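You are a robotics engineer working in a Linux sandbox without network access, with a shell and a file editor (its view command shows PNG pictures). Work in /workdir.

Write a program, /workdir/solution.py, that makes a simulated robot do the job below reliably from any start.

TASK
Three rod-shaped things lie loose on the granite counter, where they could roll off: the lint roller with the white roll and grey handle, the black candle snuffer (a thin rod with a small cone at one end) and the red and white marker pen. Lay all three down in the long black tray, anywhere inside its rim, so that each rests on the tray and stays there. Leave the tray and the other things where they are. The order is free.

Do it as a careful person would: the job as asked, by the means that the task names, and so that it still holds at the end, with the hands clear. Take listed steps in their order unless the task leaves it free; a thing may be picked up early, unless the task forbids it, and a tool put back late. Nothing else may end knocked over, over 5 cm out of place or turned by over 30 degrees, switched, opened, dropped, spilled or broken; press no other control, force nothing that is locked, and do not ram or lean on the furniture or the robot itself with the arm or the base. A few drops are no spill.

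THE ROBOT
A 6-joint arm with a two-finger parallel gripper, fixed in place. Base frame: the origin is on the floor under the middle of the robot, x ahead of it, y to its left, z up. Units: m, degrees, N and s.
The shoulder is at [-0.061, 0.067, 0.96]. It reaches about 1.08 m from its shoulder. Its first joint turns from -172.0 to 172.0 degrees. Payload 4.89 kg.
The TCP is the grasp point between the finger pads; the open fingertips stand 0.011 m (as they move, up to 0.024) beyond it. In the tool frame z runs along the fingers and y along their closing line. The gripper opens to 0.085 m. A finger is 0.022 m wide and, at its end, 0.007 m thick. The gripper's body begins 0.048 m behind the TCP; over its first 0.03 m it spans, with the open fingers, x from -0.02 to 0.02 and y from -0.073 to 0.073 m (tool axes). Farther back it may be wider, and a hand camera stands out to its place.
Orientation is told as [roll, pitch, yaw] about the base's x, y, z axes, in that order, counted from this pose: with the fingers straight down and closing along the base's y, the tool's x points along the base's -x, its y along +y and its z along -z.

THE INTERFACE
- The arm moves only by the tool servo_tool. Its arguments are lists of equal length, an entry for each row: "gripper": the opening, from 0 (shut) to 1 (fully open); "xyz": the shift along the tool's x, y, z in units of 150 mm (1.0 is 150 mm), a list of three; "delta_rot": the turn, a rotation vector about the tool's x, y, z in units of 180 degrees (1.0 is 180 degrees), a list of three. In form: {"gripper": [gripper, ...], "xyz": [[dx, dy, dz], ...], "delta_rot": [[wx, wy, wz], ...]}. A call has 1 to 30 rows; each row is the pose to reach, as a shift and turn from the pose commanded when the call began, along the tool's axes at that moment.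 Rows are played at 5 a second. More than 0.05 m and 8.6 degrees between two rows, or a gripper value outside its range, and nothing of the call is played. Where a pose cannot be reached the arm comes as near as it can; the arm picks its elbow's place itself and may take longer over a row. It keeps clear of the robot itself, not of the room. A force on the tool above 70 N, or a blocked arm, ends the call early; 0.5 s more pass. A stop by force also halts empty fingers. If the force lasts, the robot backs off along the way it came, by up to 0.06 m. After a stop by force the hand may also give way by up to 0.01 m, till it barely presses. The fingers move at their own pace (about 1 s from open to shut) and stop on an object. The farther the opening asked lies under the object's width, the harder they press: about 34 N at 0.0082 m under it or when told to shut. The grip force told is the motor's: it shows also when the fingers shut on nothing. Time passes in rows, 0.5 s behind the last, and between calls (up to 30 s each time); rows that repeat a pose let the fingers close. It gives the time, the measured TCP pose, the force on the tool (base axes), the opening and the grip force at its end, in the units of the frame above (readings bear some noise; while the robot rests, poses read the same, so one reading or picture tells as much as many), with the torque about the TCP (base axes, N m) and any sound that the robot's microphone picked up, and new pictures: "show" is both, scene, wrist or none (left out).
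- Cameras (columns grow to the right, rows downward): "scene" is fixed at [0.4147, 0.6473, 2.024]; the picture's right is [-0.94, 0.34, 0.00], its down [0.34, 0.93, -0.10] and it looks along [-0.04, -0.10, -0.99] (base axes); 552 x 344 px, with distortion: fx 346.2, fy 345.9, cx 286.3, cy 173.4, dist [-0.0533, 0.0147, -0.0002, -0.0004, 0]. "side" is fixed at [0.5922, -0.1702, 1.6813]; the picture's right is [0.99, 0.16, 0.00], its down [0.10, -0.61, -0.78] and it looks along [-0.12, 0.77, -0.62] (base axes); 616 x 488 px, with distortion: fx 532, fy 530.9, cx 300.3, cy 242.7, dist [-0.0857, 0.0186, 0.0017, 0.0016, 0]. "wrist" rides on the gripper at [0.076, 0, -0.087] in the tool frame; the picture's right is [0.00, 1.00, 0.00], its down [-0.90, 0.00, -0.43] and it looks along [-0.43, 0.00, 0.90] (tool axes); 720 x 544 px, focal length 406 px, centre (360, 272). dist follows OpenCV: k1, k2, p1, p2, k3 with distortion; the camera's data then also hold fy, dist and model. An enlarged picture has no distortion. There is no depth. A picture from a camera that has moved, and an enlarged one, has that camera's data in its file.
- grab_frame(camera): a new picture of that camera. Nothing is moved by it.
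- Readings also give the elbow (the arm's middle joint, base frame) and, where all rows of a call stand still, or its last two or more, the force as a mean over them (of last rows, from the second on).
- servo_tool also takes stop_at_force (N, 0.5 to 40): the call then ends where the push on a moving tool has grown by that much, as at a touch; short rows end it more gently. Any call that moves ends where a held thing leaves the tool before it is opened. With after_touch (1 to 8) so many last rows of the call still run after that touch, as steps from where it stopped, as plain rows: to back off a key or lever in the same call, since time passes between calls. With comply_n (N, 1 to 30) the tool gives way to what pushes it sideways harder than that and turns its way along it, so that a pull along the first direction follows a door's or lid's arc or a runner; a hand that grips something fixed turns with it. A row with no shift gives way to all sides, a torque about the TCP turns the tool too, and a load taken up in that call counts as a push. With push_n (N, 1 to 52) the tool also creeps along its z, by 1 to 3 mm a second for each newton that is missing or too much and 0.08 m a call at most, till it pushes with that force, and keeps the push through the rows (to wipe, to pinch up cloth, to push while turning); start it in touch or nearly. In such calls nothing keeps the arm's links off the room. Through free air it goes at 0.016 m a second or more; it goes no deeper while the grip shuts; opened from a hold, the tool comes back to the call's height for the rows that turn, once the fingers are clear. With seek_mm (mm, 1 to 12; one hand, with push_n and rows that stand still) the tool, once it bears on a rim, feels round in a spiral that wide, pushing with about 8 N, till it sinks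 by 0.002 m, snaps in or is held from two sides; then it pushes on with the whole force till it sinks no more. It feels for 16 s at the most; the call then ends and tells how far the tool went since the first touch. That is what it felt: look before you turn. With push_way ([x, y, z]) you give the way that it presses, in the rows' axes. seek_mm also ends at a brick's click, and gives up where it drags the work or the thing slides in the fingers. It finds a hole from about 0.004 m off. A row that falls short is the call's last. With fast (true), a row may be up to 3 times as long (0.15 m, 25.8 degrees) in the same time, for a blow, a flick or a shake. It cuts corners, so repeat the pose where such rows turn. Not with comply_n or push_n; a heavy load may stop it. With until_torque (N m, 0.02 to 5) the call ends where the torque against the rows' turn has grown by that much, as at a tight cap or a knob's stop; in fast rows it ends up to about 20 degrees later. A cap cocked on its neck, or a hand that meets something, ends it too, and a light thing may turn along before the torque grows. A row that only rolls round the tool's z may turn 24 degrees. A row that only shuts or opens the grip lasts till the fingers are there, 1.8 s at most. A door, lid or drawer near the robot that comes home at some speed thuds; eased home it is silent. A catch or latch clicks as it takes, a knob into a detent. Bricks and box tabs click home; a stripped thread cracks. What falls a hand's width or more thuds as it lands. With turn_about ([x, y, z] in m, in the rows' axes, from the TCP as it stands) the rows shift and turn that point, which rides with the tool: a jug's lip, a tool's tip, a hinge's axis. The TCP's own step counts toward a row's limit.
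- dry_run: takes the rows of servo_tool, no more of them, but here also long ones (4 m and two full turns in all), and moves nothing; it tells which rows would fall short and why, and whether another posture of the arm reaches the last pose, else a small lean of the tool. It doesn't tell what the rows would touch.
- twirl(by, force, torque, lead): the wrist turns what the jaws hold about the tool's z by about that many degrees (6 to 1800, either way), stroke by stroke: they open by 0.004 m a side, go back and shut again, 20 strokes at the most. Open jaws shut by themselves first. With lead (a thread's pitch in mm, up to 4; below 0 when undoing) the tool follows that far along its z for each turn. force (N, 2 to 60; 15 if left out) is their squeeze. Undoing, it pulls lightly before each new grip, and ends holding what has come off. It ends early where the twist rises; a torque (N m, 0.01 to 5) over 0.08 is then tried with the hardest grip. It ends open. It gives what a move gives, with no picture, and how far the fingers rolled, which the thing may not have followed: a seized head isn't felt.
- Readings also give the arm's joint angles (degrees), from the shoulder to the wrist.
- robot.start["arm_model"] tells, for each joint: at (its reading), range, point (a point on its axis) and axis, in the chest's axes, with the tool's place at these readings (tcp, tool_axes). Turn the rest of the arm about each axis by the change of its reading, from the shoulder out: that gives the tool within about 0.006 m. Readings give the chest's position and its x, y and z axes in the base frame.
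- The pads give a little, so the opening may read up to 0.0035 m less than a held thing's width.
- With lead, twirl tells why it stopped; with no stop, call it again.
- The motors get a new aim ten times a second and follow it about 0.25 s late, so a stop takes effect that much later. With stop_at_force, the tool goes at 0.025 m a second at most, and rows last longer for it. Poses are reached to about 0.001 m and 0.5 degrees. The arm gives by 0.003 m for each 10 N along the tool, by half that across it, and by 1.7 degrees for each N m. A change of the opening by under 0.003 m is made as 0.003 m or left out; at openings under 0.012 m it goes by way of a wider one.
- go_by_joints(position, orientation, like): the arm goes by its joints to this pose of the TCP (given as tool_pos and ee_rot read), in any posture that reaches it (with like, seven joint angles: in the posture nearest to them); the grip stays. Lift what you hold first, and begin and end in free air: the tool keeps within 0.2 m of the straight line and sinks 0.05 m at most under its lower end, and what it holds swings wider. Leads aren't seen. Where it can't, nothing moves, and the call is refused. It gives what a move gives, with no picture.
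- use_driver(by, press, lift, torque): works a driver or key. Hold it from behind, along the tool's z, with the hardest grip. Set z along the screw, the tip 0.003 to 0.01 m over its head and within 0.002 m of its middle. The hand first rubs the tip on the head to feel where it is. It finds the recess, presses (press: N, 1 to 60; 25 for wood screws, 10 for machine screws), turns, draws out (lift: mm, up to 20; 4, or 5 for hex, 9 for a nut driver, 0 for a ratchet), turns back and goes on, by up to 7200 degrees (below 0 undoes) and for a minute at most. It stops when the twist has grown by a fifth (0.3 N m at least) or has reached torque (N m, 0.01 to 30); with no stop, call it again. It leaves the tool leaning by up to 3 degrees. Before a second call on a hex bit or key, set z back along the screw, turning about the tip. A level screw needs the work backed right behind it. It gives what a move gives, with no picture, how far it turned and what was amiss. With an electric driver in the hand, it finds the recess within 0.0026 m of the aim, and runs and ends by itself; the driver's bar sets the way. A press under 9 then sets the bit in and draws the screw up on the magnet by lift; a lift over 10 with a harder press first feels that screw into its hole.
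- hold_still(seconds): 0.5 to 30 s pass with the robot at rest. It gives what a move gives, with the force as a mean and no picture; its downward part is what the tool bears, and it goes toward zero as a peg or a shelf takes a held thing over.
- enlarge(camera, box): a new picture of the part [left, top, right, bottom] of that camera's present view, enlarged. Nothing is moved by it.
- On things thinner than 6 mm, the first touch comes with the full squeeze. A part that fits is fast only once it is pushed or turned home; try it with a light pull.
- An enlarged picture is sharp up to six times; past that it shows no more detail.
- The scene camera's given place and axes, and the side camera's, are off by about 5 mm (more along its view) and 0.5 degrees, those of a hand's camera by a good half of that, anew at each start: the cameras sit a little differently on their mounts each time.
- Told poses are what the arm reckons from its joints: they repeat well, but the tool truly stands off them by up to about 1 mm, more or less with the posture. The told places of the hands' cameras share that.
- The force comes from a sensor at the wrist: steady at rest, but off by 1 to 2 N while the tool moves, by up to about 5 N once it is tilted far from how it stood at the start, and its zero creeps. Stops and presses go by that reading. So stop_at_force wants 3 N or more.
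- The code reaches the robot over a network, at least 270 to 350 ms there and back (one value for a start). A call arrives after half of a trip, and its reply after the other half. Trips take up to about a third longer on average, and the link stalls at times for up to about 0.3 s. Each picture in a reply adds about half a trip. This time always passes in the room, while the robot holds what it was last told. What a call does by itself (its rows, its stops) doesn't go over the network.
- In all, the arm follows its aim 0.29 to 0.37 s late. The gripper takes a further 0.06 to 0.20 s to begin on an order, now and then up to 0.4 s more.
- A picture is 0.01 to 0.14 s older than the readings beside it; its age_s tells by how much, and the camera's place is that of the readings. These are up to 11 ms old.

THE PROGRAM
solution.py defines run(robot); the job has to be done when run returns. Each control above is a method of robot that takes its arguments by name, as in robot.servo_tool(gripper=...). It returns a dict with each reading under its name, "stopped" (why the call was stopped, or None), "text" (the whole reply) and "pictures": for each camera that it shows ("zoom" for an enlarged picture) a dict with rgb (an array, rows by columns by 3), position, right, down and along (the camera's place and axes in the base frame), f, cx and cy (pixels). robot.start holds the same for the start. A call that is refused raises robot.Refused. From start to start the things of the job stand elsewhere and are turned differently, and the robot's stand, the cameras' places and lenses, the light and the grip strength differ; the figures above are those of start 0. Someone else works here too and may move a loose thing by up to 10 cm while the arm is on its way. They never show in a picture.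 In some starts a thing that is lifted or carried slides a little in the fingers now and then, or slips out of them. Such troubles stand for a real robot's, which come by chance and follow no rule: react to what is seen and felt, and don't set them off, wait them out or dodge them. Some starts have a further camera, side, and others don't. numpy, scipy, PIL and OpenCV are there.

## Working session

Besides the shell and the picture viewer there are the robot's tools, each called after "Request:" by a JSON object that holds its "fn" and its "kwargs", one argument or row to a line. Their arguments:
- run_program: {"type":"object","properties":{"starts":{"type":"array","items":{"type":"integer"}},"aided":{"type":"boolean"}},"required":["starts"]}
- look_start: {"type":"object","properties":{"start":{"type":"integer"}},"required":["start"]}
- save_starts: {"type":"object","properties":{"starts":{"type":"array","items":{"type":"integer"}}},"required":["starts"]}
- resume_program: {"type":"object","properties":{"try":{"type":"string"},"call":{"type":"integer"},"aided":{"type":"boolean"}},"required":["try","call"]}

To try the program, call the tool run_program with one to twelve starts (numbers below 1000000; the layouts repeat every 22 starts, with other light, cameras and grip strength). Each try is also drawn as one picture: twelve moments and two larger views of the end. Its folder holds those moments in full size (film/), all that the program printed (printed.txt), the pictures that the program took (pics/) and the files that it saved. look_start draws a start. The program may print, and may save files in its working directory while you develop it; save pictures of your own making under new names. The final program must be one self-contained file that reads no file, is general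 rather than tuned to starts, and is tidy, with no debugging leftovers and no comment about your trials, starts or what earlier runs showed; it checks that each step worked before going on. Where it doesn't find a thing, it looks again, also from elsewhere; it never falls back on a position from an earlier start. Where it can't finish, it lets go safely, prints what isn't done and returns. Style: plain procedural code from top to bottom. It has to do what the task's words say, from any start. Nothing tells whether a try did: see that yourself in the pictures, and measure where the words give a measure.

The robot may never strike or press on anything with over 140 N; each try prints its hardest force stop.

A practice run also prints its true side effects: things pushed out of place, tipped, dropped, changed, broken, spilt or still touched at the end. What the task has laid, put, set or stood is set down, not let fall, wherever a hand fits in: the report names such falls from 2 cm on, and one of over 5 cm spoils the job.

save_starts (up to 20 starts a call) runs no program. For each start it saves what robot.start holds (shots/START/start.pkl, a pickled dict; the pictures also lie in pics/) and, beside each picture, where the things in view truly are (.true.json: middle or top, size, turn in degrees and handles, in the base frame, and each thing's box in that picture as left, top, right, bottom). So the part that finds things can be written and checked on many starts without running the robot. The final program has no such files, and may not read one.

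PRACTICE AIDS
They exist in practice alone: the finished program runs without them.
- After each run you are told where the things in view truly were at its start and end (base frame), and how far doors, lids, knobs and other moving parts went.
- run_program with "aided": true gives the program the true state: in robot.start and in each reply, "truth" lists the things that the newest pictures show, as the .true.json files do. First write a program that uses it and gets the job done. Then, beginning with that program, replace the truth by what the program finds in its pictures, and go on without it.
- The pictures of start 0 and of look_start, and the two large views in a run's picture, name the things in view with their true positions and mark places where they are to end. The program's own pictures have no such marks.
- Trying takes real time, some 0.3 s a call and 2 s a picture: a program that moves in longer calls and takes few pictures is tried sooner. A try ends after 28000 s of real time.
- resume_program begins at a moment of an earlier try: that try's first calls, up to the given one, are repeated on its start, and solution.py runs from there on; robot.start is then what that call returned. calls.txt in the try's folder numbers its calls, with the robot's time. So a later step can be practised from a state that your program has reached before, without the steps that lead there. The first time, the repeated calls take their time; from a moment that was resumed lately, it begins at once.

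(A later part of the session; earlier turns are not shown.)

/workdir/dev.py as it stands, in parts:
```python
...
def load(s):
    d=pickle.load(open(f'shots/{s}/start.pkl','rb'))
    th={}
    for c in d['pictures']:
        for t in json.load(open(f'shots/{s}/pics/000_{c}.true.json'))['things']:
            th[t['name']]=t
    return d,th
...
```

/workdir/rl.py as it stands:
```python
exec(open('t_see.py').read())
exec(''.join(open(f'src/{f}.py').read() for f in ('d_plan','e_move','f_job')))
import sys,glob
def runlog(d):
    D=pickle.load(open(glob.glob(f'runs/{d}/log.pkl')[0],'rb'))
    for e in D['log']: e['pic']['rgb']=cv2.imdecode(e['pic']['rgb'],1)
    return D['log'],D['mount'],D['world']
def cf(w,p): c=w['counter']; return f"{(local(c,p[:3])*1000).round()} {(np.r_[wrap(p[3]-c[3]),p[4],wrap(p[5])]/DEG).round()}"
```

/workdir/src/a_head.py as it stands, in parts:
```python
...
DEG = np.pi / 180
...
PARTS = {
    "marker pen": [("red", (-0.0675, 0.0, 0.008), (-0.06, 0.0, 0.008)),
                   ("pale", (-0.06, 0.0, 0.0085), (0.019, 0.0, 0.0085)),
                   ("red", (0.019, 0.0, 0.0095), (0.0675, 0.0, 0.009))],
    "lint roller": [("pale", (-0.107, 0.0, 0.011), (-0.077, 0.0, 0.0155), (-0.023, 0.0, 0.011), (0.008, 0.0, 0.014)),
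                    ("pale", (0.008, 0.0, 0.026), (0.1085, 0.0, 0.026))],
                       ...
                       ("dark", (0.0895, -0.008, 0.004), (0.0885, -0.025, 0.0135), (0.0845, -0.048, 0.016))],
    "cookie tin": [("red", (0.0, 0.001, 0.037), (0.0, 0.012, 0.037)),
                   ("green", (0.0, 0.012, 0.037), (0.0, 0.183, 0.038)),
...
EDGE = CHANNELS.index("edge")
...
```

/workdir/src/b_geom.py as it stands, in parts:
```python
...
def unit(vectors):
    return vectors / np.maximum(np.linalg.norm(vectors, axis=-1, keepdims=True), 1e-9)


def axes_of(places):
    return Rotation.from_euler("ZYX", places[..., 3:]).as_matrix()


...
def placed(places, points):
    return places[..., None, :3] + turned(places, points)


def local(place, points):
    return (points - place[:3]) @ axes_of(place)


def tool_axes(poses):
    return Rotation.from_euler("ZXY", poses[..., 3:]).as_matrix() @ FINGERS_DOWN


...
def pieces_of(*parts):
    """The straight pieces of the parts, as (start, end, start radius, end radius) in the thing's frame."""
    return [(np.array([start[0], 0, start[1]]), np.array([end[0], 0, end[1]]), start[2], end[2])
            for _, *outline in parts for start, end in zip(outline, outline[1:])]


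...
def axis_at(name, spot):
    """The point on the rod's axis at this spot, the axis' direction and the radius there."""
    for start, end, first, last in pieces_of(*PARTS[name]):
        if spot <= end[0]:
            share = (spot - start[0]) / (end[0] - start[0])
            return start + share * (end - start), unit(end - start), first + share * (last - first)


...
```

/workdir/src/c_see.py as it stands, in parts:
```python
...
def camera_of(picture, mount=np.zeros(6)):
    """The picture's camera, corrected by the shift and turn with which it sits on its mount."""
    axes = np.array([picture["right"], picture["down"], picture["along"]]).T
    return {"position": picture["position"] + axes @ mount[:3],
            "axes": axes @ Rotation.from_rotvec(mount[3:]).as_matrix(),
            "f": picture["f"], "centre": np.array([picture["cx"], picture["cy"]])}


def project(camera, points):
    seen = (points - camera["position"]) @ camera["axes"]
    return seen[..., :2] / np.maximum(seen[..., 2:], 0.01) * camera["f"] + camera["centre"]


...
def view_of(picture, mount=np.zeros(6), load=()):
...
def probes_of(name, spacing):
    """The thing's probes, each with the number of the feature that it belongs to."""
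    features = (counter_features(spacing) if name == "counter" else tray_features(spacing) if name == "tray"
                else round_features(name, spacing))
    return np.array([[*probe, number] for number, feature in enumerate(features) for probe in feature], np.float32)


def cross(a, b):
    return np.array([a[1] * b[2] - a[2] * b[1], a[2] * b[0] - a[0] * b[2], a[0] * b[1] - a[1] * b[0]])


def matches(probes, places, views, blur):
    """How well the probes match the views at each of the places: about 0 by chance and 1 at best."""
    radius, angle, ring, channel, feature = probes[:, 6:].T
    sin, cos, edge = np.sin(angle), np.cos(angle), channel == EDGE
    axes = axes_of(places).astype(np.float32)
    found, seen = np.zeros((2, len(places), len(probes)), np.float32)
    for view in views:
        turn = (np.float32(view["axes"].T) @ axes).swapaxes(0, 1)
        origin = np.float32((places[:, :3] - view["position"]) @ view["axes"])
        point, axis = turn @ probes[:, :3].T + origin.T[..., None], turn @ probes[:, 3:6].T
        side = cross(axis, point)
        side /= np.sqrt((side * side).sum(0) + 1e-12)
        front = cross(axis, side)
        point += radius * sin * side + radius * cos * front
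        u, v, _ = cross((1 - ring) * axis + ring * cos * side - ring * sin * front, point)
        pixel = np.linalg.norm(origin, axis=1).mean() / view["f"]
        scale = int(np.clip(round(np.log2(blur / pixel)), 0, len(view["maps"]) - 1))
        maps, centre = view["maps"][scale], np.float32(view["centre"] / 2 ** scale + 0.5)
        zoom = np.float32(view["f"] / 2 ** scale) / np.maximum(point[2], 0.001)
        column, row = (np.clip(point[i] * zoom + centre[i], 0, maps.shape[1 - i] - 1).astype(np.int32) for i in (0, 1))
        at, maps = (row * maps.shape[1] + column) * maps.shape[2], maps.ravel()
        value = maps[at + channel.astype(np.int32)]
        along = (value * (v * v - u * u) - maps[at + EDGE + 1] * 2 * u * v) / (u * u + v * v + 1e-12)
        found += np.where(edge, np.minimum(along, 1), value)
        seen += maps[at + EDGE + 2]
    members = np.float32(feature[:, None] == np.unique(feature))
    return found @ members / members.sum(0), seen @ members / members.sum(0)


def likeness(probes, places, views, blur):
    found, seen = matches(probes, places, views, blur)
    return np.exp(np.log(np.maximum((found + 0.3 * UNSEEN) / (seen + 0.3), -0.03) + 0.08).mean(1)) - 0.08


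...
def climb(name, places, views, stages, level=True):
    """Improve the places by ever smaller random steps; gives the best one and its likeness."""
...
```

View /workdir/v/w36.png

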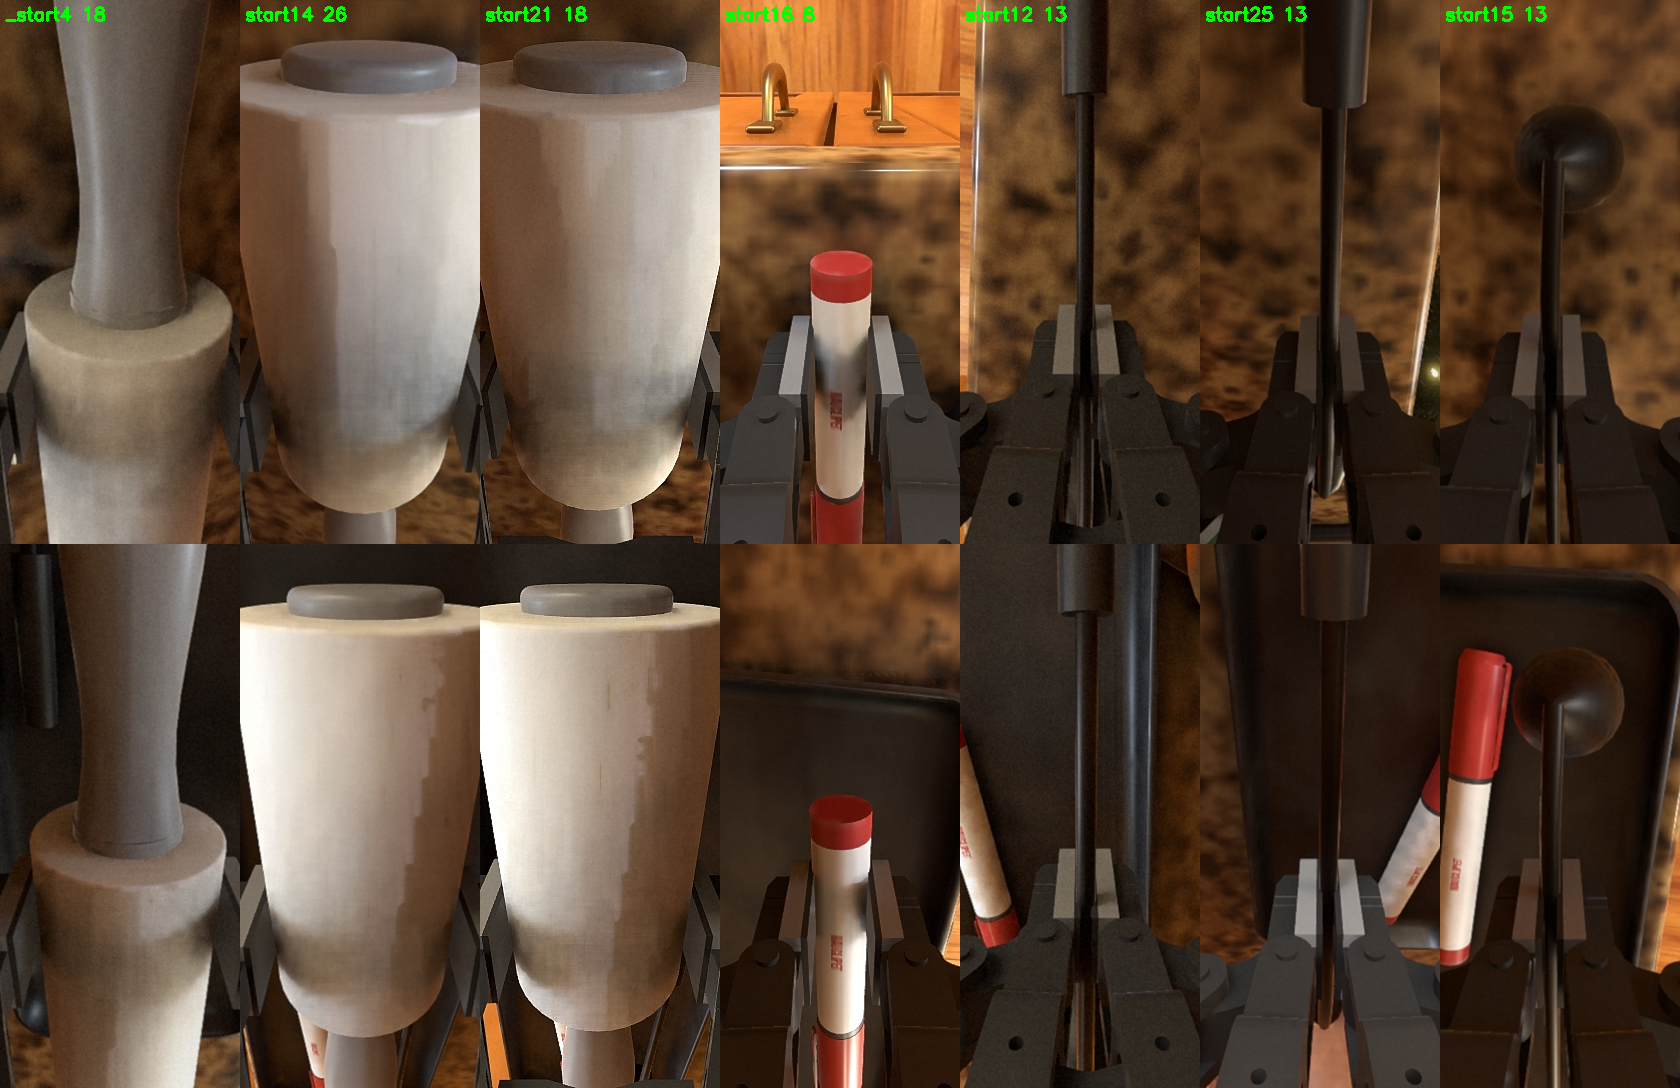

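```bash
cd /workdir && export OMP_NUM_THREADS=1 OPENBLAS_NUM_THREADS=1 && cat > w37.py <<'E'
exec(open('rl.py').read())
P=pickle.load(open('v/pairs.pkl','rb'))
def carried(place,a,b):
    turn=tool_axes(b)@tool_axes(a).T
    return np.r_[b[:3]+turn@(place[:3]-a[:3]),Rotation.from_matrix(turn@axes_of(place)).as_euler('ZYX')]
def draw(im,cam,name,pl):
    for a,b,r0,r1 in pieces_of(*PARTS[name]):
        A,B=placed(pl,[a,b]); ax=unit(B-A)
        for C,r in ((A,r0),(B,r1)):
            s=unit(np.cross(ax,C-cam['position'])); f=np.cross(ax,s); t=np.linspace(0,6.3,40)
            cv2.polylines(im,[project(cam,C+r*(np.outer(np.cos(t),s)+np.outer(np.sin(t),f))).round().astype(np.int32)],0,(0,255,0),1)
        s=unit(np.cross(ax,A-cam['position']))
        for k in (-1,1): cv2.polylines(im,[project(cam,np.array([A+k*r0*s,B+k*r1*s])).round().astype(np.int32)],0,(0,255,0),1)
if __name__=='__main__' and len(sys.argv)>1:
    cols=[]
    for r,i in [a.split(':') for a in sys.argv[1:]]:
        p=[p for p in P if p['run']==r and p['i']==int(i)][0]; ims=[]
        for k in 'ab':
            im=(255*(p[k]['rgb']/255)**0.6).astype(np.uint8)
            draw(im,camera_of(p[k],p['mount']),p['name'],carried(p['place'],p['a']['pose'],p[k]['pose'])); ims.append(im[:,250:470])
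        print(r,p['a']['pose'][3:]/DEG,p['place'][3:]/DEG)
        cols.append(np.vstack(ims))
    cv2.imwrite('v/w37.png',np.hstack(cols)[...,::-1])
E
python w37.py 010_start12:13 011_start25:13 011_start15:13 010_start13:20 010_start4:13 010_start1:13 011_start14:21
```

```text
010_start12 [-36.898   0.3    -0.4  ] [322.923 -12.6     0.   ]
011_start25 [129.463  -0.376 -20.1  ] [489.137 -12.6     0.   ]
011_start15 [136.316  -6.793  10.172] [314.459 -12.6     0.   ]
010_start13 [-45.7   0.   -0.1] [314.188 -12.6     0.   ]
010_start4 [-39.512   7.      0.101] [319.052 -12.6     0.   ]
010_start1 [135.3   0.   -9.7] [315.355 -12.6     0.   ]
011_start14 [-28.299  -0.2     0.3  ] [331.605 -12.6     0.   ]
```

View /workdir/v/w37.png

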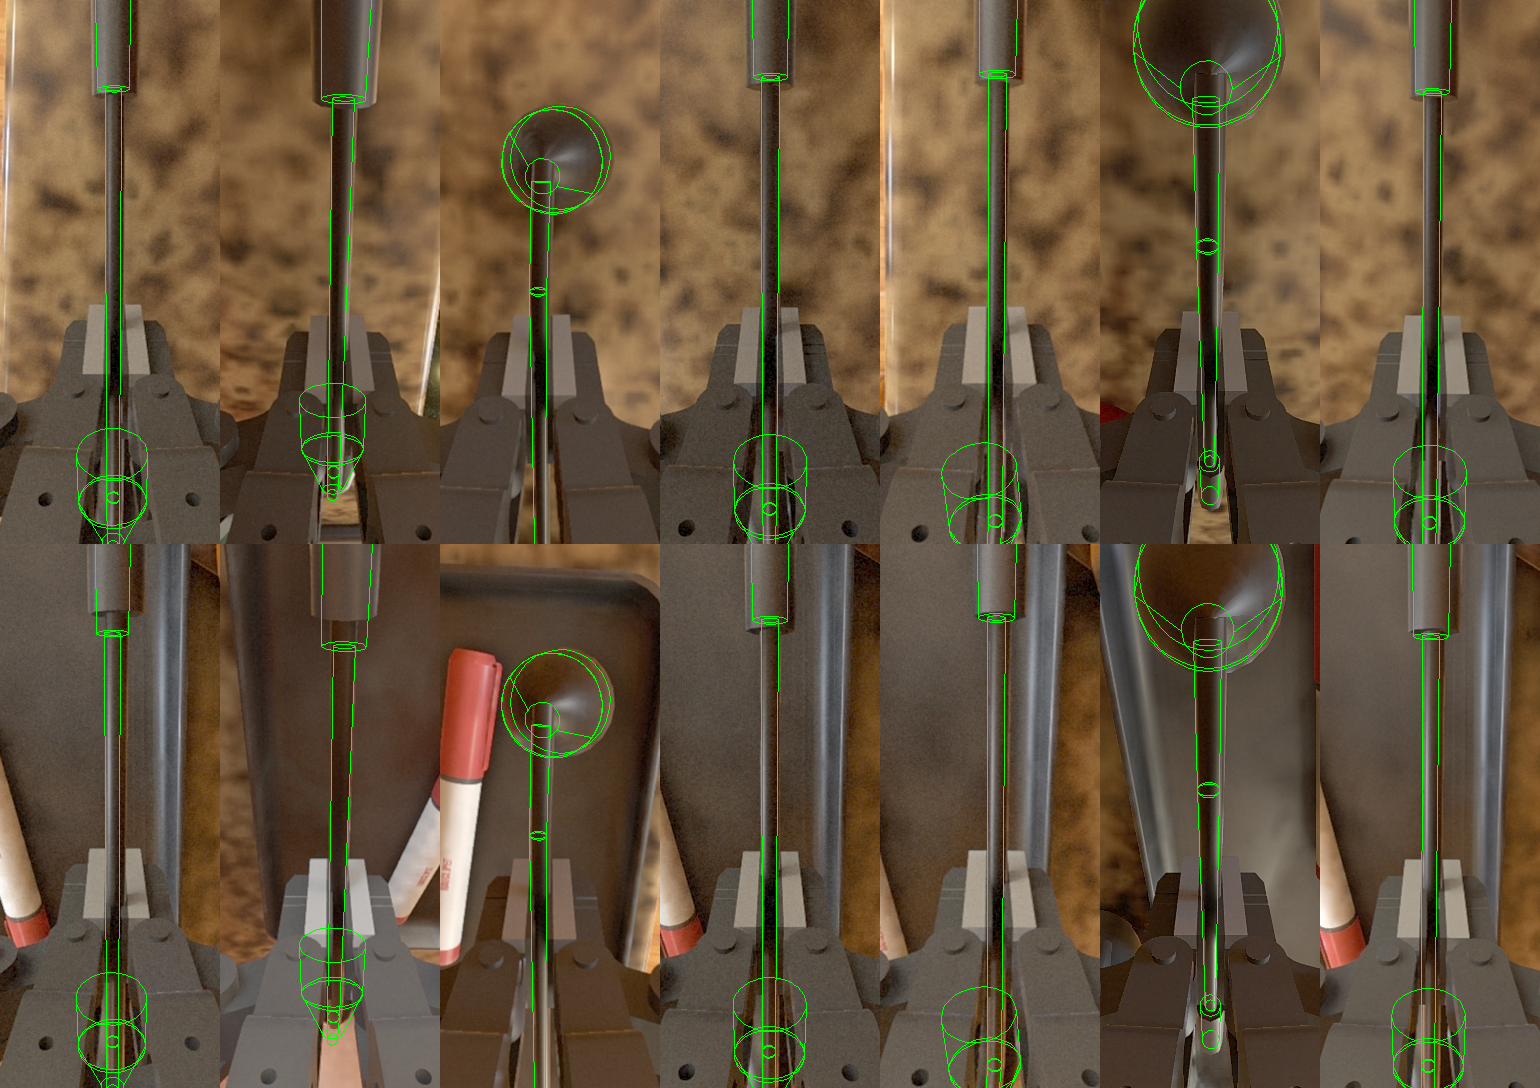

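```bash
cd /workdir && export OMP_NUM_THREADS=1 OPENBLAS_NUM_THREADS=1 && cat > w38.py <<'E'
exec(open('rl.py').read())
import copy
name=sys.argv[1]
runs=['010_start1','010_start2','010_start4','010_start6','010_start7','010_start8','010_start12','011_start15','011_start17','011_start21','011_start25']
sets=[]
for r in runs:
    L,m,w=runlog(r)
    idx=[i for i,e in enumerate(L) if e['tag']=='unchanged '+name][:2]
    V=[view_of(L[i]['pic'],m) for i in [0,1,2,3]+idx]
    for v in V: v['maps']=v['maps'][:3]
    sets.append([V,L[idx[0]]['world'][name]])
def total(refit=False):
    pr=probes_of(name,0.005); t=[]
    for s in sets:
        if refit: s[1],_=climb(name,s[1][None],s[0],[(0.002,1),(0.001,1),(0.0005,1)])
        t.append(likeness(pr,s[1][None],s[0][4:],0.0003)[0]+likeness(pr,s[1][None],s[0][:4],0.0005)[0])
    return np.mean(t)/2
if name=='candle snuffer':
    def build(q): return [("dark",(q[0],q[1],q[2]),(q[3],0,q[4])),("dark",(q[3],0,q[5]),(q[6],0,q[5]),(q[7],q[8],q[5])),("dark",(q[9],q[10],q[11]),(q[12],q[13],q[14]),(q[15],q[16],q[17]))]
    q=np.array([-0.11,0.001,0.0055,-0.0605,0.0055,0.0021,0.0635,0.089,-0.0055,0.0895,-0.008,0.004,0.0885,-0.025,0.0135,0.0845,-0.048,0.016])
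    print('old',total(True))
elif name=='lint roller':
    def build(q): return [("pale",(q[0],0,q[1]),(q[2],0,q[3]),(q[4],0,q[5]),(q[6],0,q[7])),("pale",(q[6],0,q[8]),(q[9],0,q[8]))]
    q=np.array([-0.107,0.011,-0.077,0.0155,-0.023,0.011,0.008,0.014,0.026,0.1085])
else:
    def build(q): return [("red",(q[0],0,q[1]),(q[2],0,q[1])),("pale",(q[2],0,q[3]),(q[4],0,q[3])),("red",(q[4],0,q[5]),(q[6],0,q[7]))]
    q=np.array([-0.0675,0.008,-0.06,0.0085,0.019,0.0095,0.0675,0.009])
PARTS[name]=build(q)
for it in range(4):
    best=total(True); print(it,round(best,3),q.round(4).tolist())
    for k in range(len(q)):
        for d in (-0.002,0.002,-0.001,0.001,-0.0004,0.0004,-0.0002,0.0002):
            q2=q.copy(); q2[k]+=d; PARTS[name]=build(q2); t=total()
            if t>best+0.0007: best,q=t,q2
    PARTS[name]=build(q)
print(total(True),q.round(4).tolist())
E
(python w38.py "candle snuffer" > v/a.txt & python w38.py "lint roller" > v/b.txt; wait; python w38.py "marker pen" > v/c.txt); cat v/a.txt v/b.txt v/c.txt
```

```text
old 0.565871
0 0.583 [-0.11, 0.001, 0.0055, -0.0605, 0.0055, 0.0021, 0.0635, 0.089, -0.0055, 0.0895, -0.008, 0.004, 0.0885, -0.025, 0.0135, 0.0845, -0.048, 0.016]
1 0.604 [-0.111, 0.001, 0.0055, -0.0589, 0.0057, 0.0019, 0.0635, 0.089, -0.0055, 0.0875, -0.011, 0.004, 0.0885, -0.025, 0.0141, 0.0845, -0.048, 0.016]
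2 0.608 [-0.111, 0.001, 0.0055, -0.0589, 0.0057, 0.0019, 0.0635, 0.089, -0.0055, 0.0875, -0.011, 0.004, 0.0885, -0.025, 0.0141, 0.0845, -0.048, 0.016]
3 0.606 [-0.111, 0.001, 0.0055, -0.0589, 0.0057, 0.0019, 0.0635, 0.089, -0.0055, 0.0875, -0.011, 0.004, 0.0885, -0.025, 0.0141, 0.0845, -0.048, 0.016]
0.6059065 [-0.1106, 0.001, 0.0055, -0.0589, 0.0057, 0.0019, 0.0635, 0.089, -0.0055, 0.0875, -0.011, 0.004, 0.0885, -0.025, 0.0141, 0.0845, -0.048, 0.016]
0 0.541 [-0.107, 0.011, -0.077, 0.0155, -0.023, 0.011, 0.008, 0.014, 0.026, 0.1085]
1 0.58 [-0.107, 0.011, -0.075, 0.0165, -0.02, 0.0112, 0.0082, 0.0144, 0.0264, 0.1083]
2 0.581 [-0.107, 0.011, -0.075, 0.0163, -0.019, 0.0112, 0.0082, 0.0144, 0.0264, 0.1083]
3 0.581 [-0.107, 0.011, -0.075, 0.0163, -0.019, 0.0112, 0.0082, 0.0144, 0.0264, 0.1083]
0.580275 [-0.107, 0.011, -0.075, 0.0163, -0.019, 0.0112, 0.0082, 0.0144, 0.0264, 0.1083]
0 0.653 [-0.0675, 0.008, -0.06, 0.0085, 0.019, 0.0095, 0.0675, 0.009]
1 0.711 [-0.0675, 0.0086, -0.06, 0.0089, 0.0186, 0.0091, 0.0655, 0.0094]
2 0.71 [-0.0675, 0.0086, -0.06, 0.0089, 0.0182, 0.0091, 0.0655, 0.0094]
3 0.712 [-0.0675, 0.0086, -0.06, 0.0089, 0.018, 0.0091, 0.0655, 0.0096]
0.7110285 [-0.0675, 0.0086, -0.06, 0.0089, 0.018, 0.0091, 0.0645, 0.0096]
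```

```bash
cd /workdir && export OMP_NUM_THREADS=1 OPENBLAS_NUM_THREADS=1 && rm -rf src_v4 && cp -r src src_v4 && python - <<'E'
s=open('src/a_head.py').read()
a=s.index('    "marker pen": [("red"'); b=s.index('    "cookie tin": [("red"')
s=s[:a]+'''    "marker pen": [("red", (-0.0675, 0.0, 0.0086), (-0.06, 0.0, 0.0086)),
                   ("pale", (-0.06, 0.0, 0.0089), (0.018, 0.0, 0.0089)),
                   ("red", (0.018, 0.0, 0.0091), (0.066, 0.0, 0.0096))],
    "lint roller": [("pale", (-0.107, 0.0, 0.011), (-0.075, 0.0, 0.0163), (-0.019, 0.0, 0.0112), (0.008, 0.0, 0.0144)),
                    ("pale", (0.008, 0.0, 0.0264), (0.1083, 0.0, 0.0264))],
    "candle snuffer": [("dark", (-0.111, 0.001, 0.0055), (-0.059, 0.0, 0.0057)),
                       ("dark", (-0.059, 0.0, 0.002), (0.0635, 0.0, 0.002), (0.089, -0.0055, 0.002)),
                       ("dark", (0.0875, -0.011, 0.004), (0.0885, -0.025, 0.014), (0.0845, -0.048, 0.016))],
'''+s[b:]
open('src/a_head.py','w').write(s)
E
cat > w39.py <<'E'
__name__='x'
exec(open('w37.py').read())
def shifted(place,pose,slides,pivot):
    ax=tool_axes(pose)
    turn=Rotation.from_rotvec(slides[:,2:]*ax[:,1]).as_matrix()
    return np.c_[pivot+turn@(place[:3]-pivot)+slides[:,:2]@ax[:,[0,2]].T, Rotation.from_matrix(turn@axes_of(place)).as_euler('ZYX')]
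T=np.arange(-36,37,3)
S=np.array(list(itertools.product(np.arange(-0.006,0.0061,0.002),np.arange(-0.004,0.0081,0.002),T*DEG)))
for p in sorted(P,key=lambda p:p['name']):
    out=[]
    for k in 'ab':
        v=[view_of(p[k],p['mount'])]
        pl=carried(p['place'],p['a']['pose'],p[k]['pose'])
        pr=probes_of(p['name'],0.006)
        x=local(pl,p[k]['pose'][:3]+tool_axes(p[k]['pose'])[:,2]*0.01)[0]
        piv=placed(pl,[axis_at(p['name'],x)[0]])[0]
        s=likeness(pr,shifted(pl,p[k]['pose'],S,piv),v,0.0005); j=s.argmax(); c=s.reshape(-1,len(T)).max(0)
        out.append(f"{S[j,0]*1000:3.0f} {S[j,1]*1000:3.0f} {S[j,2]/DEG:4.0f} {s[j]:.2f} | "+' '.join(f'{100*(s[j]-c[abs(T-t)<=3].max()):2.0f}' for t in (-27,-18,-12,0,12,18,27)))
    print(p['run'].ljust(12),str(p['i']).ljust(3),p['name'][:4],'   ###   '.join(out))
E
python w39.py
```

```text
010_start1   13  cand  -2   0    0 0.39 |  5  7  3  0  2  9 10   ###     2   6   -9 0.40 |  7  7  0  1  1  7  6
010_start10  13  cand   6   6   -6 0.39 |  3  8  9  1  4  6 10   ###     6   4   -6 0.38 |  0  9  9  1  4  6 10
010_start11  13  cand  -2   0    3 0.46 | 15 17 14  0  8 13 20   ###    -2   0    3 0.35 |  6  6  4  0  0  9  7
010_start12  13  cand   0   4   -3 0.37 | 11  2  1  0  2  4  6   ###     6   8    0 0.35 | 10 10  7  0  2  4  5
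010_start13  20  cand  -2   8    9 0.40 | 14  6  1  0  0  4  7   ###    -2   8    9 0.39 | 13  3  3  3  0  4  8
010_start2   13  cand   0  -2    0 0.38 |  8  9  7  0  2  7 10   ###    -6   0    6 0.39 |  5  5  4  1  1  3  3
010_start4   13  cand   0   4    0 0.40 | 10  4  2  0  0  4  3   ###     0   0    9 0.37 |  9  6  0  0  0  3  4
010_start6   13  cand   0   2    0 0.44 | 20 12  9  0  4  9 10   ###     0   2    0 0.43 | 16  7  2  0  7  5  1
010_start7   13  cand   0   6    3 0.36 |  6  7  5  0  0  4  7   ###    -2   8    6 0.37 |  8  8  8  0  0  4  5
010_start8   13  cand   0   8    6 0.42 |  9 10  8  3  2 13 13   ###    -2   8    6 0.44 | 14 12 10  5  3  8  7
011_start14  21  cand   0   4    0 0.35 |  8  1  0  0  2  3  6   ###     2   4    0 0.35 | 10  5  1  0  4  4  6
011_start15  13  cand  -6   8    9 0.36 | 13  5  4  2  0  6  5   ###     0   6   27 0.39 | 14  8  6  5  2  2  0
011_start16  13  cand  -2   4    9 0.36 |  7  2  1  1  0  2  5   ###     0   8   -3 0.39 | 12  4  2  0  0  0  5
011_start17  13  cand   0   8    3 0.41 |  9  9  9  0  2  7  9   ###    -4   8   30 0.42 |  7  6  6  3  2  2  0
011_start18  13  cand   0   8    6 0.39 |  9 10  9  1  1  5 10   ###    -6  -2    9 0.40 |  9  8  4  3  0  1  5
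011_start19  45  cand   0   4    0 0.40 | 18 10 10  0  1  7 11   ###    -4   6    9 0.40 | 17 10  9  4  0  7  8
011_start20  20  cand   0   0    3 0.41 | 13 13 13  0  4  9 10   ###     0  -2    3 0.35 |  8  5  3  0  8  6  1
011_start21  13  cand  -2   0    0 0.40 | 11 12  5  0  2  8 12   ###    -6   8    9 0.41 |  9 10  7  1  0  5  4
011_start25  13  cand   2   2    3 0.40 | 11  8  5  0  3 12 15   ###     6   0   -3 0.36 | 10  6  6  0  6  7  6
011_start31  57  cand   0   4    6 0.38 |  9  9  2  0  1  3  3   ###    -2   0   -3 0.34 |  6  5  2  0  2  3  7
011_start31  97  cand   2   6  -21 0.33 |  0  0  1  4  5  4  6   ###     0   8  -15 0.32 |  1  0  0  4  3  3  5
011_start33  28  cand  -4   8    9 0.39 | 13 11  9  5  0  5 12   ###     6  -2   33 0.36 |  7  7  5  2  5  7  4
010_start1   18  lint  -2   0    0 0.36 | 13 12  8  0 10 12 14   ###    -4   0   -3 0.36 | 12 10  7  0  7 11 13
010_start10  18  lint  -2   4    3 0.31 | 11  7  4  0  7  8 12   ###    -6   6    0 0.32 |  8  4  3  0  6  8 11
010_start11  18  lint  -2  -4   36 0.24 |  6  8  8  6  6  5  5   ###     4  -2    0 0.25 |  5  6  6  0  5  8  5
010_start12  18  lint   0   0    0 0.30 | 11  9  8  0  6  8  9   ###     0   0    3 0.31 | 10  7  6  0  7  9 10
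010_start13  25  lint  -6   4   -3 0.32 | 13  9  7  0  5  8  8   ###    -4   2   -3 0.34 | 12  8  5  0  8  9 13
010_start2   18  lint   0   0    0 0.32 | 11  9  7  0  7  8 11   ###     0   0    0 0.31 |  9  8  6  0  6 11 11
010_start4   18  lint  -2   0   -3 0.39 | 14 10  5  0  9 12 13   ###    -2   8   -3 0.36 | 11 11  7  0  9 12 15
010_start6   18  lint   0   2    0 0.28 |  6  5  5  0  6  7  7   ###     6  -2    0 0.36 | 11  9  9  0  8 13 15
010_start7   18  lint  -6   6   -3 0.28 |  7  4  3  0  3  3  4   ###    -6   6   -3 0.28 |  8  6  2  0  3  3  4
010_start8   18  lint  -2   0    0 0.32 | 10  8  6  0  6 11 11   ###    -2   0    0 0.32 |  8  5  3  0  7  8  8
011_start14  26  lint   0   0    3 0.32 |  9  7  6  0  8 10 10   ###     4   4   -3 0.36 |  9  7  6  0  7 11 13
011_start15  18  lint   0  -2    0 0.37 | 13 11  7  0  7 10 14   ###     0   0    0 0.37 | 16 12  9  0 10 14 13
011_start16  18  lint  -4   2   -3 0.39 | 16 11  7  0  8 11 14   ###    -2   0    0 0.37 | 13 12  8  0  7 10 12
011_start17  18  lint   0   0    0 0.38 | 15 12  8  0 10 14 15   ###     2  -2    0 0.40 | 15 10  6  0  9 13 15
011_start18  18  lint  -6   4   -3 0.32 | 10  6  3  0  1  5  9   ###     0  -2    0 0.35 | 13 10  7  0  7 10 14
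011_start19  50  lint   0   0    3 0.37 | 14 10  9  0  7 11 12   ###     0   0    0 0.33 |  9  6  6  0  5  5 10
011_start20  25  lint   0   0    3 0.31 |  8  8  7  0  9 10 13   ###     4  -2    0 0.30 |  7  6  6  0  8 11 13
011_start21  18  lint   0   0    3 0.31 |  6  3  3  0  6  7 11   ###     4   4   -3 0.36 | 10 10  8  0 11 12 14
011_start25  18  lint   0   6   36 0.24 |  7  8 10  7  6  6  1   ###     6  -2   -3 0.27 |  3  4  4  0  3  4  4
011_start31  102 lint   0   0    0 0.40 | 18 16 11  0  6 11 15   ###     6   0    3 0.37 | 16 14  9  0  8 11 13
011_start33  33  lint   0   2  -33 0.24 |  3  4  4  4  6  4  4   ###    -4   0    3 0.26 |  3  4  3  0  1  5  6
010_start1   8   mark   0   0    0 0.58 | 22 17  9  0 13 27 35   ###     0   0    0 0.51 | 13 13  9  0  9 21 32
010_start10  8   mark   0   2    0 0.48 | 10  6  1  0 13 18 26   ###     0   0   -3 0.51 | 15  8  4  0 14 22 32
010_start11  8   mark   4  -2    0 0.52 | 37 33  8  0 15 24 29   ###     0   2    0 0.48 | 28 28 12  0 12 22 21
010_start12  8   mark   0   0    0 0.60 | 25 18 11  0 11 23 35   ###     0   2    0 0.55 | 22 15 10  0 13 23 36
010_start13  8   mark  -2   2    0 0.58 | 26 20 10  0 14 22 35   ###     0  -2    3 0.47 | 12  7  4  0  9 16 26
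010_start2   8   mark  -2   2    0 0.60 | 26 17  9  0 12 19 34   ###    -2   2   -3 0.54 | 16 13  7  0 12 22 33
010_start4   8   mark   0   0    0 0.51 | 18 11  7  0  5 17 22   ###     0   2    0 0.47 | 12  8  5  0  8 23 27
010_start6   8   mark  -2   2    0 0.57 | 21 14  6  0 11 19 32   ###    -2   2    0 0.57 | 20 16 10  0 16 22 35
010_start7   8   mark  -2   6   -6 0.47 | 16  8  1  1 10 11 13   ###    -2   4   -9 0.43 | 10  4  0  1 12 14 16
010_start8   8   mark  -2   4   -6 0.53 | 15  9  1  1 10 21 29   ###    -2   4   -6 0.51 | 14 10  2  3 10 17 30
011_start14  8   mark  -4   2    3 0.42 | 15  9  5  0  2  4  5   ###     2  -4    6 0.38 |  9  4  2  1  2  3  5
011_start15  8   mark   2   0    0 0.58 | 25 16  9  0 11 30 30   ###     2   0    0 0.50 | 17 11  6  0 11 23 24
011_start16  8   mark   0  -2    0 0.41 |  6  4  3  0  7 11 20   ###     2  -4    6 0.39 | 12  9  5  2  6  8 15
011_start17  8   mark  -4   6   -9 0.47 |  9  3  0  2  9 16 25   ###     2  -4    6 0.42 |  5  3  1  1  5 13 23
011_start18  8   mark   0  -2    3 0.50 | 17 11  5  0  8 14 26   ###    -2   2    0 0.54 | 19 15  9  0 10 21 33
011_start19  31  mark  -2   2    0 0.54 | 28 25 17  0 19 23 22   ###     2  -2   21 0.42 | 20 21 20 17  4  0  9
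011_start19  40  mark  -4   4    0 0.51 | 26 23 12  0 11 21 20   ###    -6   4    0 0.43 | 20 16 10  0  8 16 15
011_start20  8   mark   0  -2    3 0.47 |  9  3  2  0  6 12 24   ###     2  -4    6 0.48 | 12  6  2  1  7 14 27
011_start21  8   mark   0   0    0 0.61 | 25 16  8  0 12 26 41   ###    -2   4   -3 0.56 | 18 15  9  0 12 23 34
011_start25  8   mark   4  -4    0 0.47 | 32 31  8  0 20 22 28   ###     0   2    0 0.51 | 31 30 15  0 17 17 30
011_start31  15  mark  -2   2    0 0.58 | 21 17  4  0 10 20 28   ###     0   0   -3 0.50 | 14  9  3  0 11 15 21
011_start31  92  mark  -4   6   -3 0.44 | 12 12  3  0  8 15 14   ###    -2   6   -3 0.47 | 18 17 10  0 12 19 16
011_start33  15  mark   0   0    0 0.54 | 30 17  6  0  6 13 21   ###     0  -2    3 0.48 | 16  8  5  0  4 11 21
```

```bash
cd /workdir && export OMP_NUM_THREADS=1 OPENBLAS_NUM_THREADS=1 && grep -h "next_plan  -> [mcl]" runs/01[01]*/trace.txt | sed 's/.*-> \([a-z]*\) .*grip \[ *\([-0-9.]*\).*/\1 \2/' | sort | uniq -c; cat > w40.py <<'E'
__name__='x'
exec(open('w37.py').read())
def shifted(place,pose,slides,pivot):
    ax=tool_axes(pose)
    turn=Rotation.from_rotvec(slides[:,2:]*ax[:,1]).as_matrix()
    return np.c_[pivot+turn@(place[:3]-pivot)+slides[:,:2]@ax[:,[0,2]].T, Rotation.from_matrix(turn@axes_of(place)).as_euler('ZYX')]
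def snapped(name,place,view):
    """edge probes, each moved to where the picture shows its edge"""
    pr=probes_of(name,0.003); pr=pr[pr[:,9]==EDGE]
    sh=np.arange(-0.003,0.0031,0.00015)
    T=np.repeat(pr[:,None],len(sh),1)
    ring=pr[:,8]>0
    T[~ring,:,6]+=sh*0.5
    T[ring,:,:3]+=sh[:,None]*pr[ring][:,None,3:6]
    F=T.reshape(-1,11).copy(); F[:,10]=np.arange(len(F))
    f,s=raw(F,place[None],[view],0.0002)
    f=f.reshape(len(pr),-1)*np.exp(-(sh/0.006)**2); s=s.reshape(len(pr),-1)
    j=f.argmax(1); i=np.arange(len(pr))
    return T[i,j][(f[i,j]>0.3)&(s[i,j]>0.9)]
import inspect
src=open('src/c_see.py').read(); a=src.index('def matches'); b=src.index('    members =')
exec(src[a:b].replace('def matches','def raw')+'    return found, seen\n')
T=np.arange(-36,37,3)
S=np.array(list(itertools.product(np.arange(-0.008,0.0081,0.002),np.arange(-0.004,0.0121,0.002),T*DEG)))
for p in sorted(P,key=lambda p:p['name']):
    out=[]
    for k in 'ab':
        v=[view_of(p[k],p['mount'])]
        pl=carried(p['place'],p['a']['pose'],p[k]['pose'])
        if k=='a': pr=snapped(p['name'],pl,v[0])
        x=local(pl,p[k]['pose'][:3]+tool_axes(p[k]['pose'])[:,2]*0.01)[0]
        piv=placed(pl,[axis_at(p['name'],x)[0]])[0]
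        if len(pr)==0: continue
        s=raw(pr,shifted(pl,p[k]['pose'],S,piv),v,0.0002)[0].mean(1); j=s.argmax(); c=s.reshape(-1,len(T)).max(0)
        out.append(f"{S[j,0]*1000:3.0f} {S[j,1]*1000:3.0f} {S[j,2]/DEG:4.0f} {s[j]:.2f} | "+' '.join(f'{100*(s[j]-c[abs(T-t)<=3].max()):2.0f}' for t in (-27,-18,-12,0,12,18,27)))
    print(p['run'].ljust(12),str(p['i']).ljust(3),p['name'][:4],str(len(pr)).ljust(3),'   ###   '.join(out))
E
python w40.py
```

```text
      1 candle -0.01
      1 candle -0.035
      1 candle -0.075
     20 candle 0.015
      6 candle 0.035
     20 lint 0.03
      1 lint 0.05
      1 marker -0.018
      5 marker -0.036
     19 marker 0.
      2 marker 0.018
      1 marker 0.036
010_start1   13  cand 65    0   0    0 0.88 | 61 51 40  0 38 56 66   ###     4  -4    3 0.54 | 27 25 18  0 14 24 22
010_start10  13  cand 80    0   0    0 0.94 | 49 45 31  0 22 27 41   ###    -8  12  -27 0.61 |  0  3  7  7 10 16 32
010_start11  13  cand 91    0   0    0 0.77 | 54 50 47  0 41 51 57   ###     0   0    0 0.49 | 29 28 20  0 14 21 28
010_start12  13  cand 101   0   0    0 0.86 | 44 39 30  0 18 27 38   ###     6  -2    0 0.41 |  6  6  2  0  2  2  4
010_start13  20  cand 80    0   0    0 0.81 | 51 41 32  0 23 30 36   ###     0  -2    0 0.46 | 22 10  4  0  5  9  9
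010_start2   13  cand 55    0   0    0 0.86 | 65 53 33  0 36 40 63   ###    -2  -4    0 0.67 | 40 31 25  0 19 25 39
010_start4   13  cand 72    0   0    0 0.85 | 48 44 37  0 27 33 44   ###     0  -4    6 0.49 | 13 14 14  1  0  5 10
010_start6   13  cand 86    0   0    0 0.76 | 45 42 35  0 26 32 43   ###     2  10   -9 0.33 |  3  1  0  4 11 13 12
010_start7   13  cand 40    0   0    0 0.82 | 45 37 37  0 25 32 57   ###     0   0    0 0.63 | 29 22 22  0  5  9 40
010_start8   13  cand 71    0   0    0 0.74 | 41 36 36  0 27 30 42   ###     0   2    0 0.49 | 11  8 11  0  5  3  5
011_start14  21  cand 70    0   0    0 0.83 | 51 41 29  0 21 28 48   ###     2  -4    3 0.50 | 18 12  7  0  4  5 11
011_start15  13  cand 51    0   0    0 0.80 | 51 36 30  0 30 43 51   ###    -2   4    3 0.62 | 31 18 14  0 16 14 15
011_start16  13  cand 97    0   0    0 0.91 | 48 36 30  0 27 35 43   ###     0   0    3 0.67 | 16  9  3  0  6 11 18
011_start17  13  cand 82    0   0    0 0.77 | 45 43 38  0 30 47 59   ###     0   0    0 0.51 | 21 18 15  0  6 17 27
011_start18  13  cand 54    0   0    0 0.79 | 55 54 42  0 31 38 65   ###     0   0    0 0.52 | 32 29 20  0  8 16 38
011_start19  45  cand 70    0   0    0 0.78 | 59 46 39  0 38 42 51   ###    -2   2    3 0.50 | 26 12 12  0  9 15 25
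011_start20  20  cand 71    0   0    0 0.84 | 63 56 49  0 42 48 50   ###     0   0    0 0.60 | 37 31 25  0  8 20 15
011_start21  13  cand 69    0   0    0 0.76 | 54 50 40  0 32 43 63   ###    -2  -4   -3 0.49 | 28 25 16  0 12 13 27
011_start25  13  cand 84    0   0    0 0.93 | 44 46 41  0 31 42 47   ###     6   8    0 0.53 |  9  8  4  0  9 12 16
011_start31  57  cand 94    0   0    0 0.87 | 54 48 38  0 25 27 30   ###     2   0    9 0.41 | 21 18 12  0  0  7 15
011_start31  97  cand 56    0   0    0 0.78 | 40 38 22  0 21 37 44   ###     0  -4    0 0.47 | 16 15 10  0  4  6  8
011_start33  28  cand 87    0   0    0 0.73 | 49 47 47  0 29 39 51   ###    -6  10   12 0.32 | 17 13  9  0  0  8  6
010_start1   18  lint 113   0   0    0 0.80 | 72 67 58  0 49 56 66   ###     0   0    0 0.42 | 33 28 24  0 12 20 28
010_start10  18  lint 106   0   0    0 0.81 | 74 69 61  0 50 55 69   ###     0   0    0 0.41 | 31 27 21  0 16 22 29
010_start11  18  lint 133   0   0    0 0.68 | 56 53 49  0 43 51 56   ###     0   0    0 0.41 | 28 26 24  0 19 22 28
010_start12  18  lint 129   0   0    0 0.86 | 80 75 65  0 62 71 79   ###    -4   2    0 0.27 | 18 13 12  0  4 13 16
010_start13  25  lint 132   0   0    0 0.79 | 74 69 64  0 58 59 61   ###    -6   4   -6 0.21 | 13  6  0  1  3  5  9
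010_start2   18  lint 129   0   0    0 0.86 | 79 71 66  0 62 72 79   ###     0   0    0 0.55 | 47 41 32  0 39 45 44
010_start4   18  lint 110   0   0    0 0.79 | 72 67 56  0 52 59 65   ###     0   8    0 0.42 | 31 27 21  0 18 30 31
010_start6   18  lint 130   0   0    0 0.79 | 69 65 58  0 65 69 73   ###     0   2    0 0.35 | 25 22 17  0 12 23 29
010_start7   18  lint 78    0   0    0 0.71 | 61 59 54  0 43 47 56   ###     0   0    0 0.45 | 37 33 30  0 19 24 30
010_start8   18  lint 109   0   0    0 0.77 | 65 59 53  0 46 55 64   ###    -4   6    0 0.34 | 23 14  8  0 12 18 22
011_start14  26  lint 133   0   0    0 0.78 | 69 60 55  0 57 58 67   ###    -2   8   -3 0.31 | 21 14  8  0  9 13 21
011_start15  18  lint 114   0   0    0 0.80 | 72 68 64  0 53 60 68   ###     2   0    0 0.39 | 31 28 20  0 15 22 25
011_start16  18  lint 120   0   0    0 0.80 | 74 70 65  0 57 61 68   ###    -2   2    0 0.44 | 38 33 26  0 13 24 29
011_start17  18  lint 121   0   0    0 0.80 | 69 67 60  0 53 56 69   ###     2  -2    0 0.52 | 43 37 32  0 27 32 39
011_start18  18  lint 118   0   0    0 0.78 | 70 69 61  0 54 59 67   ###    -2   0   -3 0.32 | 24 23 15  0 12 17 22
011_start19  50  lint 124   0   0    0 0.91 | 82 78 67  0 60 77 82   ###    -2   2    0 0.27 | 17 13  4  0  7  7 18
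011_start20  25  lint 127   0   0    0 0.81 | 71 65 58  0 56 60 72   ###     0   0    0 0.52 | 41 33 32  0 28 35 43
011_start21  18  lint 132   0   0    0 0.81 | 72 67 58  0 57 61 69   ###     0   6   -3 0.37 | 23 23 16  0 19 20 19
011_start25  18  lint 95    0   0    0 0.65 | 52 50 49  0 53 55 54   ###     4   0   -3 0.29 | 14 14 10  0 14 16 18
011_start31  102 lint 140   0   0    0 0.83 | 76 74 69  0 61 66 71   ###    -2  10   -3 0.31 | 22 18 17  0 11 15 21
011_start33  33  lint 105   0   0    0 0.76 | 60 57 51  0 54 66 69   ###     0   0    0 0.45 | 24 24 20  0 25 35 37
010_start1   8   mark 131   0   0    0 0.91 | 75 71 54  0 56 68 78   ###     0   2    3 0.46 | 29 25 17  0  8 19 29
010_start10  8   mark 128   0   0    0 0.90 | 76 64 58  0 56 69 74   ###     0   0    0 0.66 | 53 46 36  0 35 44 54
010_start11  8   mark 125   0   0    0 0.89 | 73 66 56  0 59 61 67   ###    -2   2    0 0.59 | 44 39 24  0 24 30 32
010_start12  8   mark 136   0   0    0 0.89 | 71 65 50  0 50 63 69   ###     0   2    0 0.45 | 26 19  7  0 18 29 32
010_start13  8   mark 132   0   0    0 0.88 | 69 66 54  0 50 64 72   ###    -2   2   -6 0.41 | 25 18 14  6 18 20 27
010_start2   8   mark 132   0   0    0 0.91 | 73 66 52  0 51 61 72   ###     0   0    0 0.59 | 38 35 24  0 26 36 44
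010_start4   8   mark 138   0   0    0 0.88 | 70 70 62  0 51 65 70   ###     0   2    0 0.55 | 37 33 30  0 24 34 42
010_start6   8   mark 128   0   0    0 0.90 | 71 65 52  0 50 62 71   ###     0   0    0 0.69 | 50 46 38  0 35 45 55
010_start7   8   mark 120   0   0    0 0.91 | 75 64 58  0 52 69 75   ###     0   0    0 0.51 | 32 24 16  0 12 23 36
010_start8   8   mark 129   0   0    0 0.92 | 73 71 60  0 57 69 78   ###     0   0    0 0.71 | 54 47 36  0 39 46 58
011_start14  8   mark 102   0   0    0 0.90 | 69 60 54  0 36 47 57   ###    -8  10   -6 0.50 | 23 12  3  1 18 20 24
011_start15  8   mark 131   0   0    0 0.86 | 72 62 55  0 59 61 65   ###     0   0    0 0.66 | 49 39 29  0 36 38 47
011_start16  8   mark 108   0   0    0 0.88 | 67 47 40  0 45 61 62   ###     4   2   -3 0.49 | 31 19 11  0 17 21 28
011_start17  8   mark 124   0   0    0 0.90 | 69 66 60  0 55 67 77   ###     0   0    0 0.61 | 43 37 31  0 31 43 51
011_start18  8   mark 120   0   0    0 0.87 | 67 61 58  0 46 58 68   ###    -2   2   -6 0.42 | 21 13 10  0 12 19 28
011_start19  31  mark 124   0   0    0 0.82 | 64 53 44  0 46 62 62   ###    -8  10   18 0.38 | 23 23 23 14  9  0  9
011_start19  40  mark 131   0   0    0 0.83 | 69 55 39  0 47 58 56   ###    -4   2    0 0.45 | 31 21 11  0 20 27 29
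011_start20  8   mark 131   0   0    0 0.90 | 66 59 57  0 52 67 71   ###     0   0    0 0.75 | 51 48 45  0 39 52 58
011_start21  8   mark 134   0   0    0 0.90 | 72 65 49  0 51 67 74   ###     0   0    0 0.51 | 34 26 16  0 21 32 38
011_start25  8   mark 112   0   0    0 0.81 | 71 62 46  0 48 54 48   ###     0   0    0 0.57 | 47 41 23  0 19 25 22
011_start31  15  mark 155   0   0    0 0.89 | 73 67 45  0 50 56 66   ###     0   0    0 0.59 | 45 41 20  0 23 31 38
011_start31  92  mark 129   0   0    0 0.86 | 71 64 50  0 59 63 66   ###     0   4   -3 0.60 | 46 37 30  0 37 43 45
011_start33  15  mark 120   0   0    0 0.87 | 70 58 45  0 48 59 68   ###     0   0    0 0.51 | 35 22 15  0 16 21 33
```

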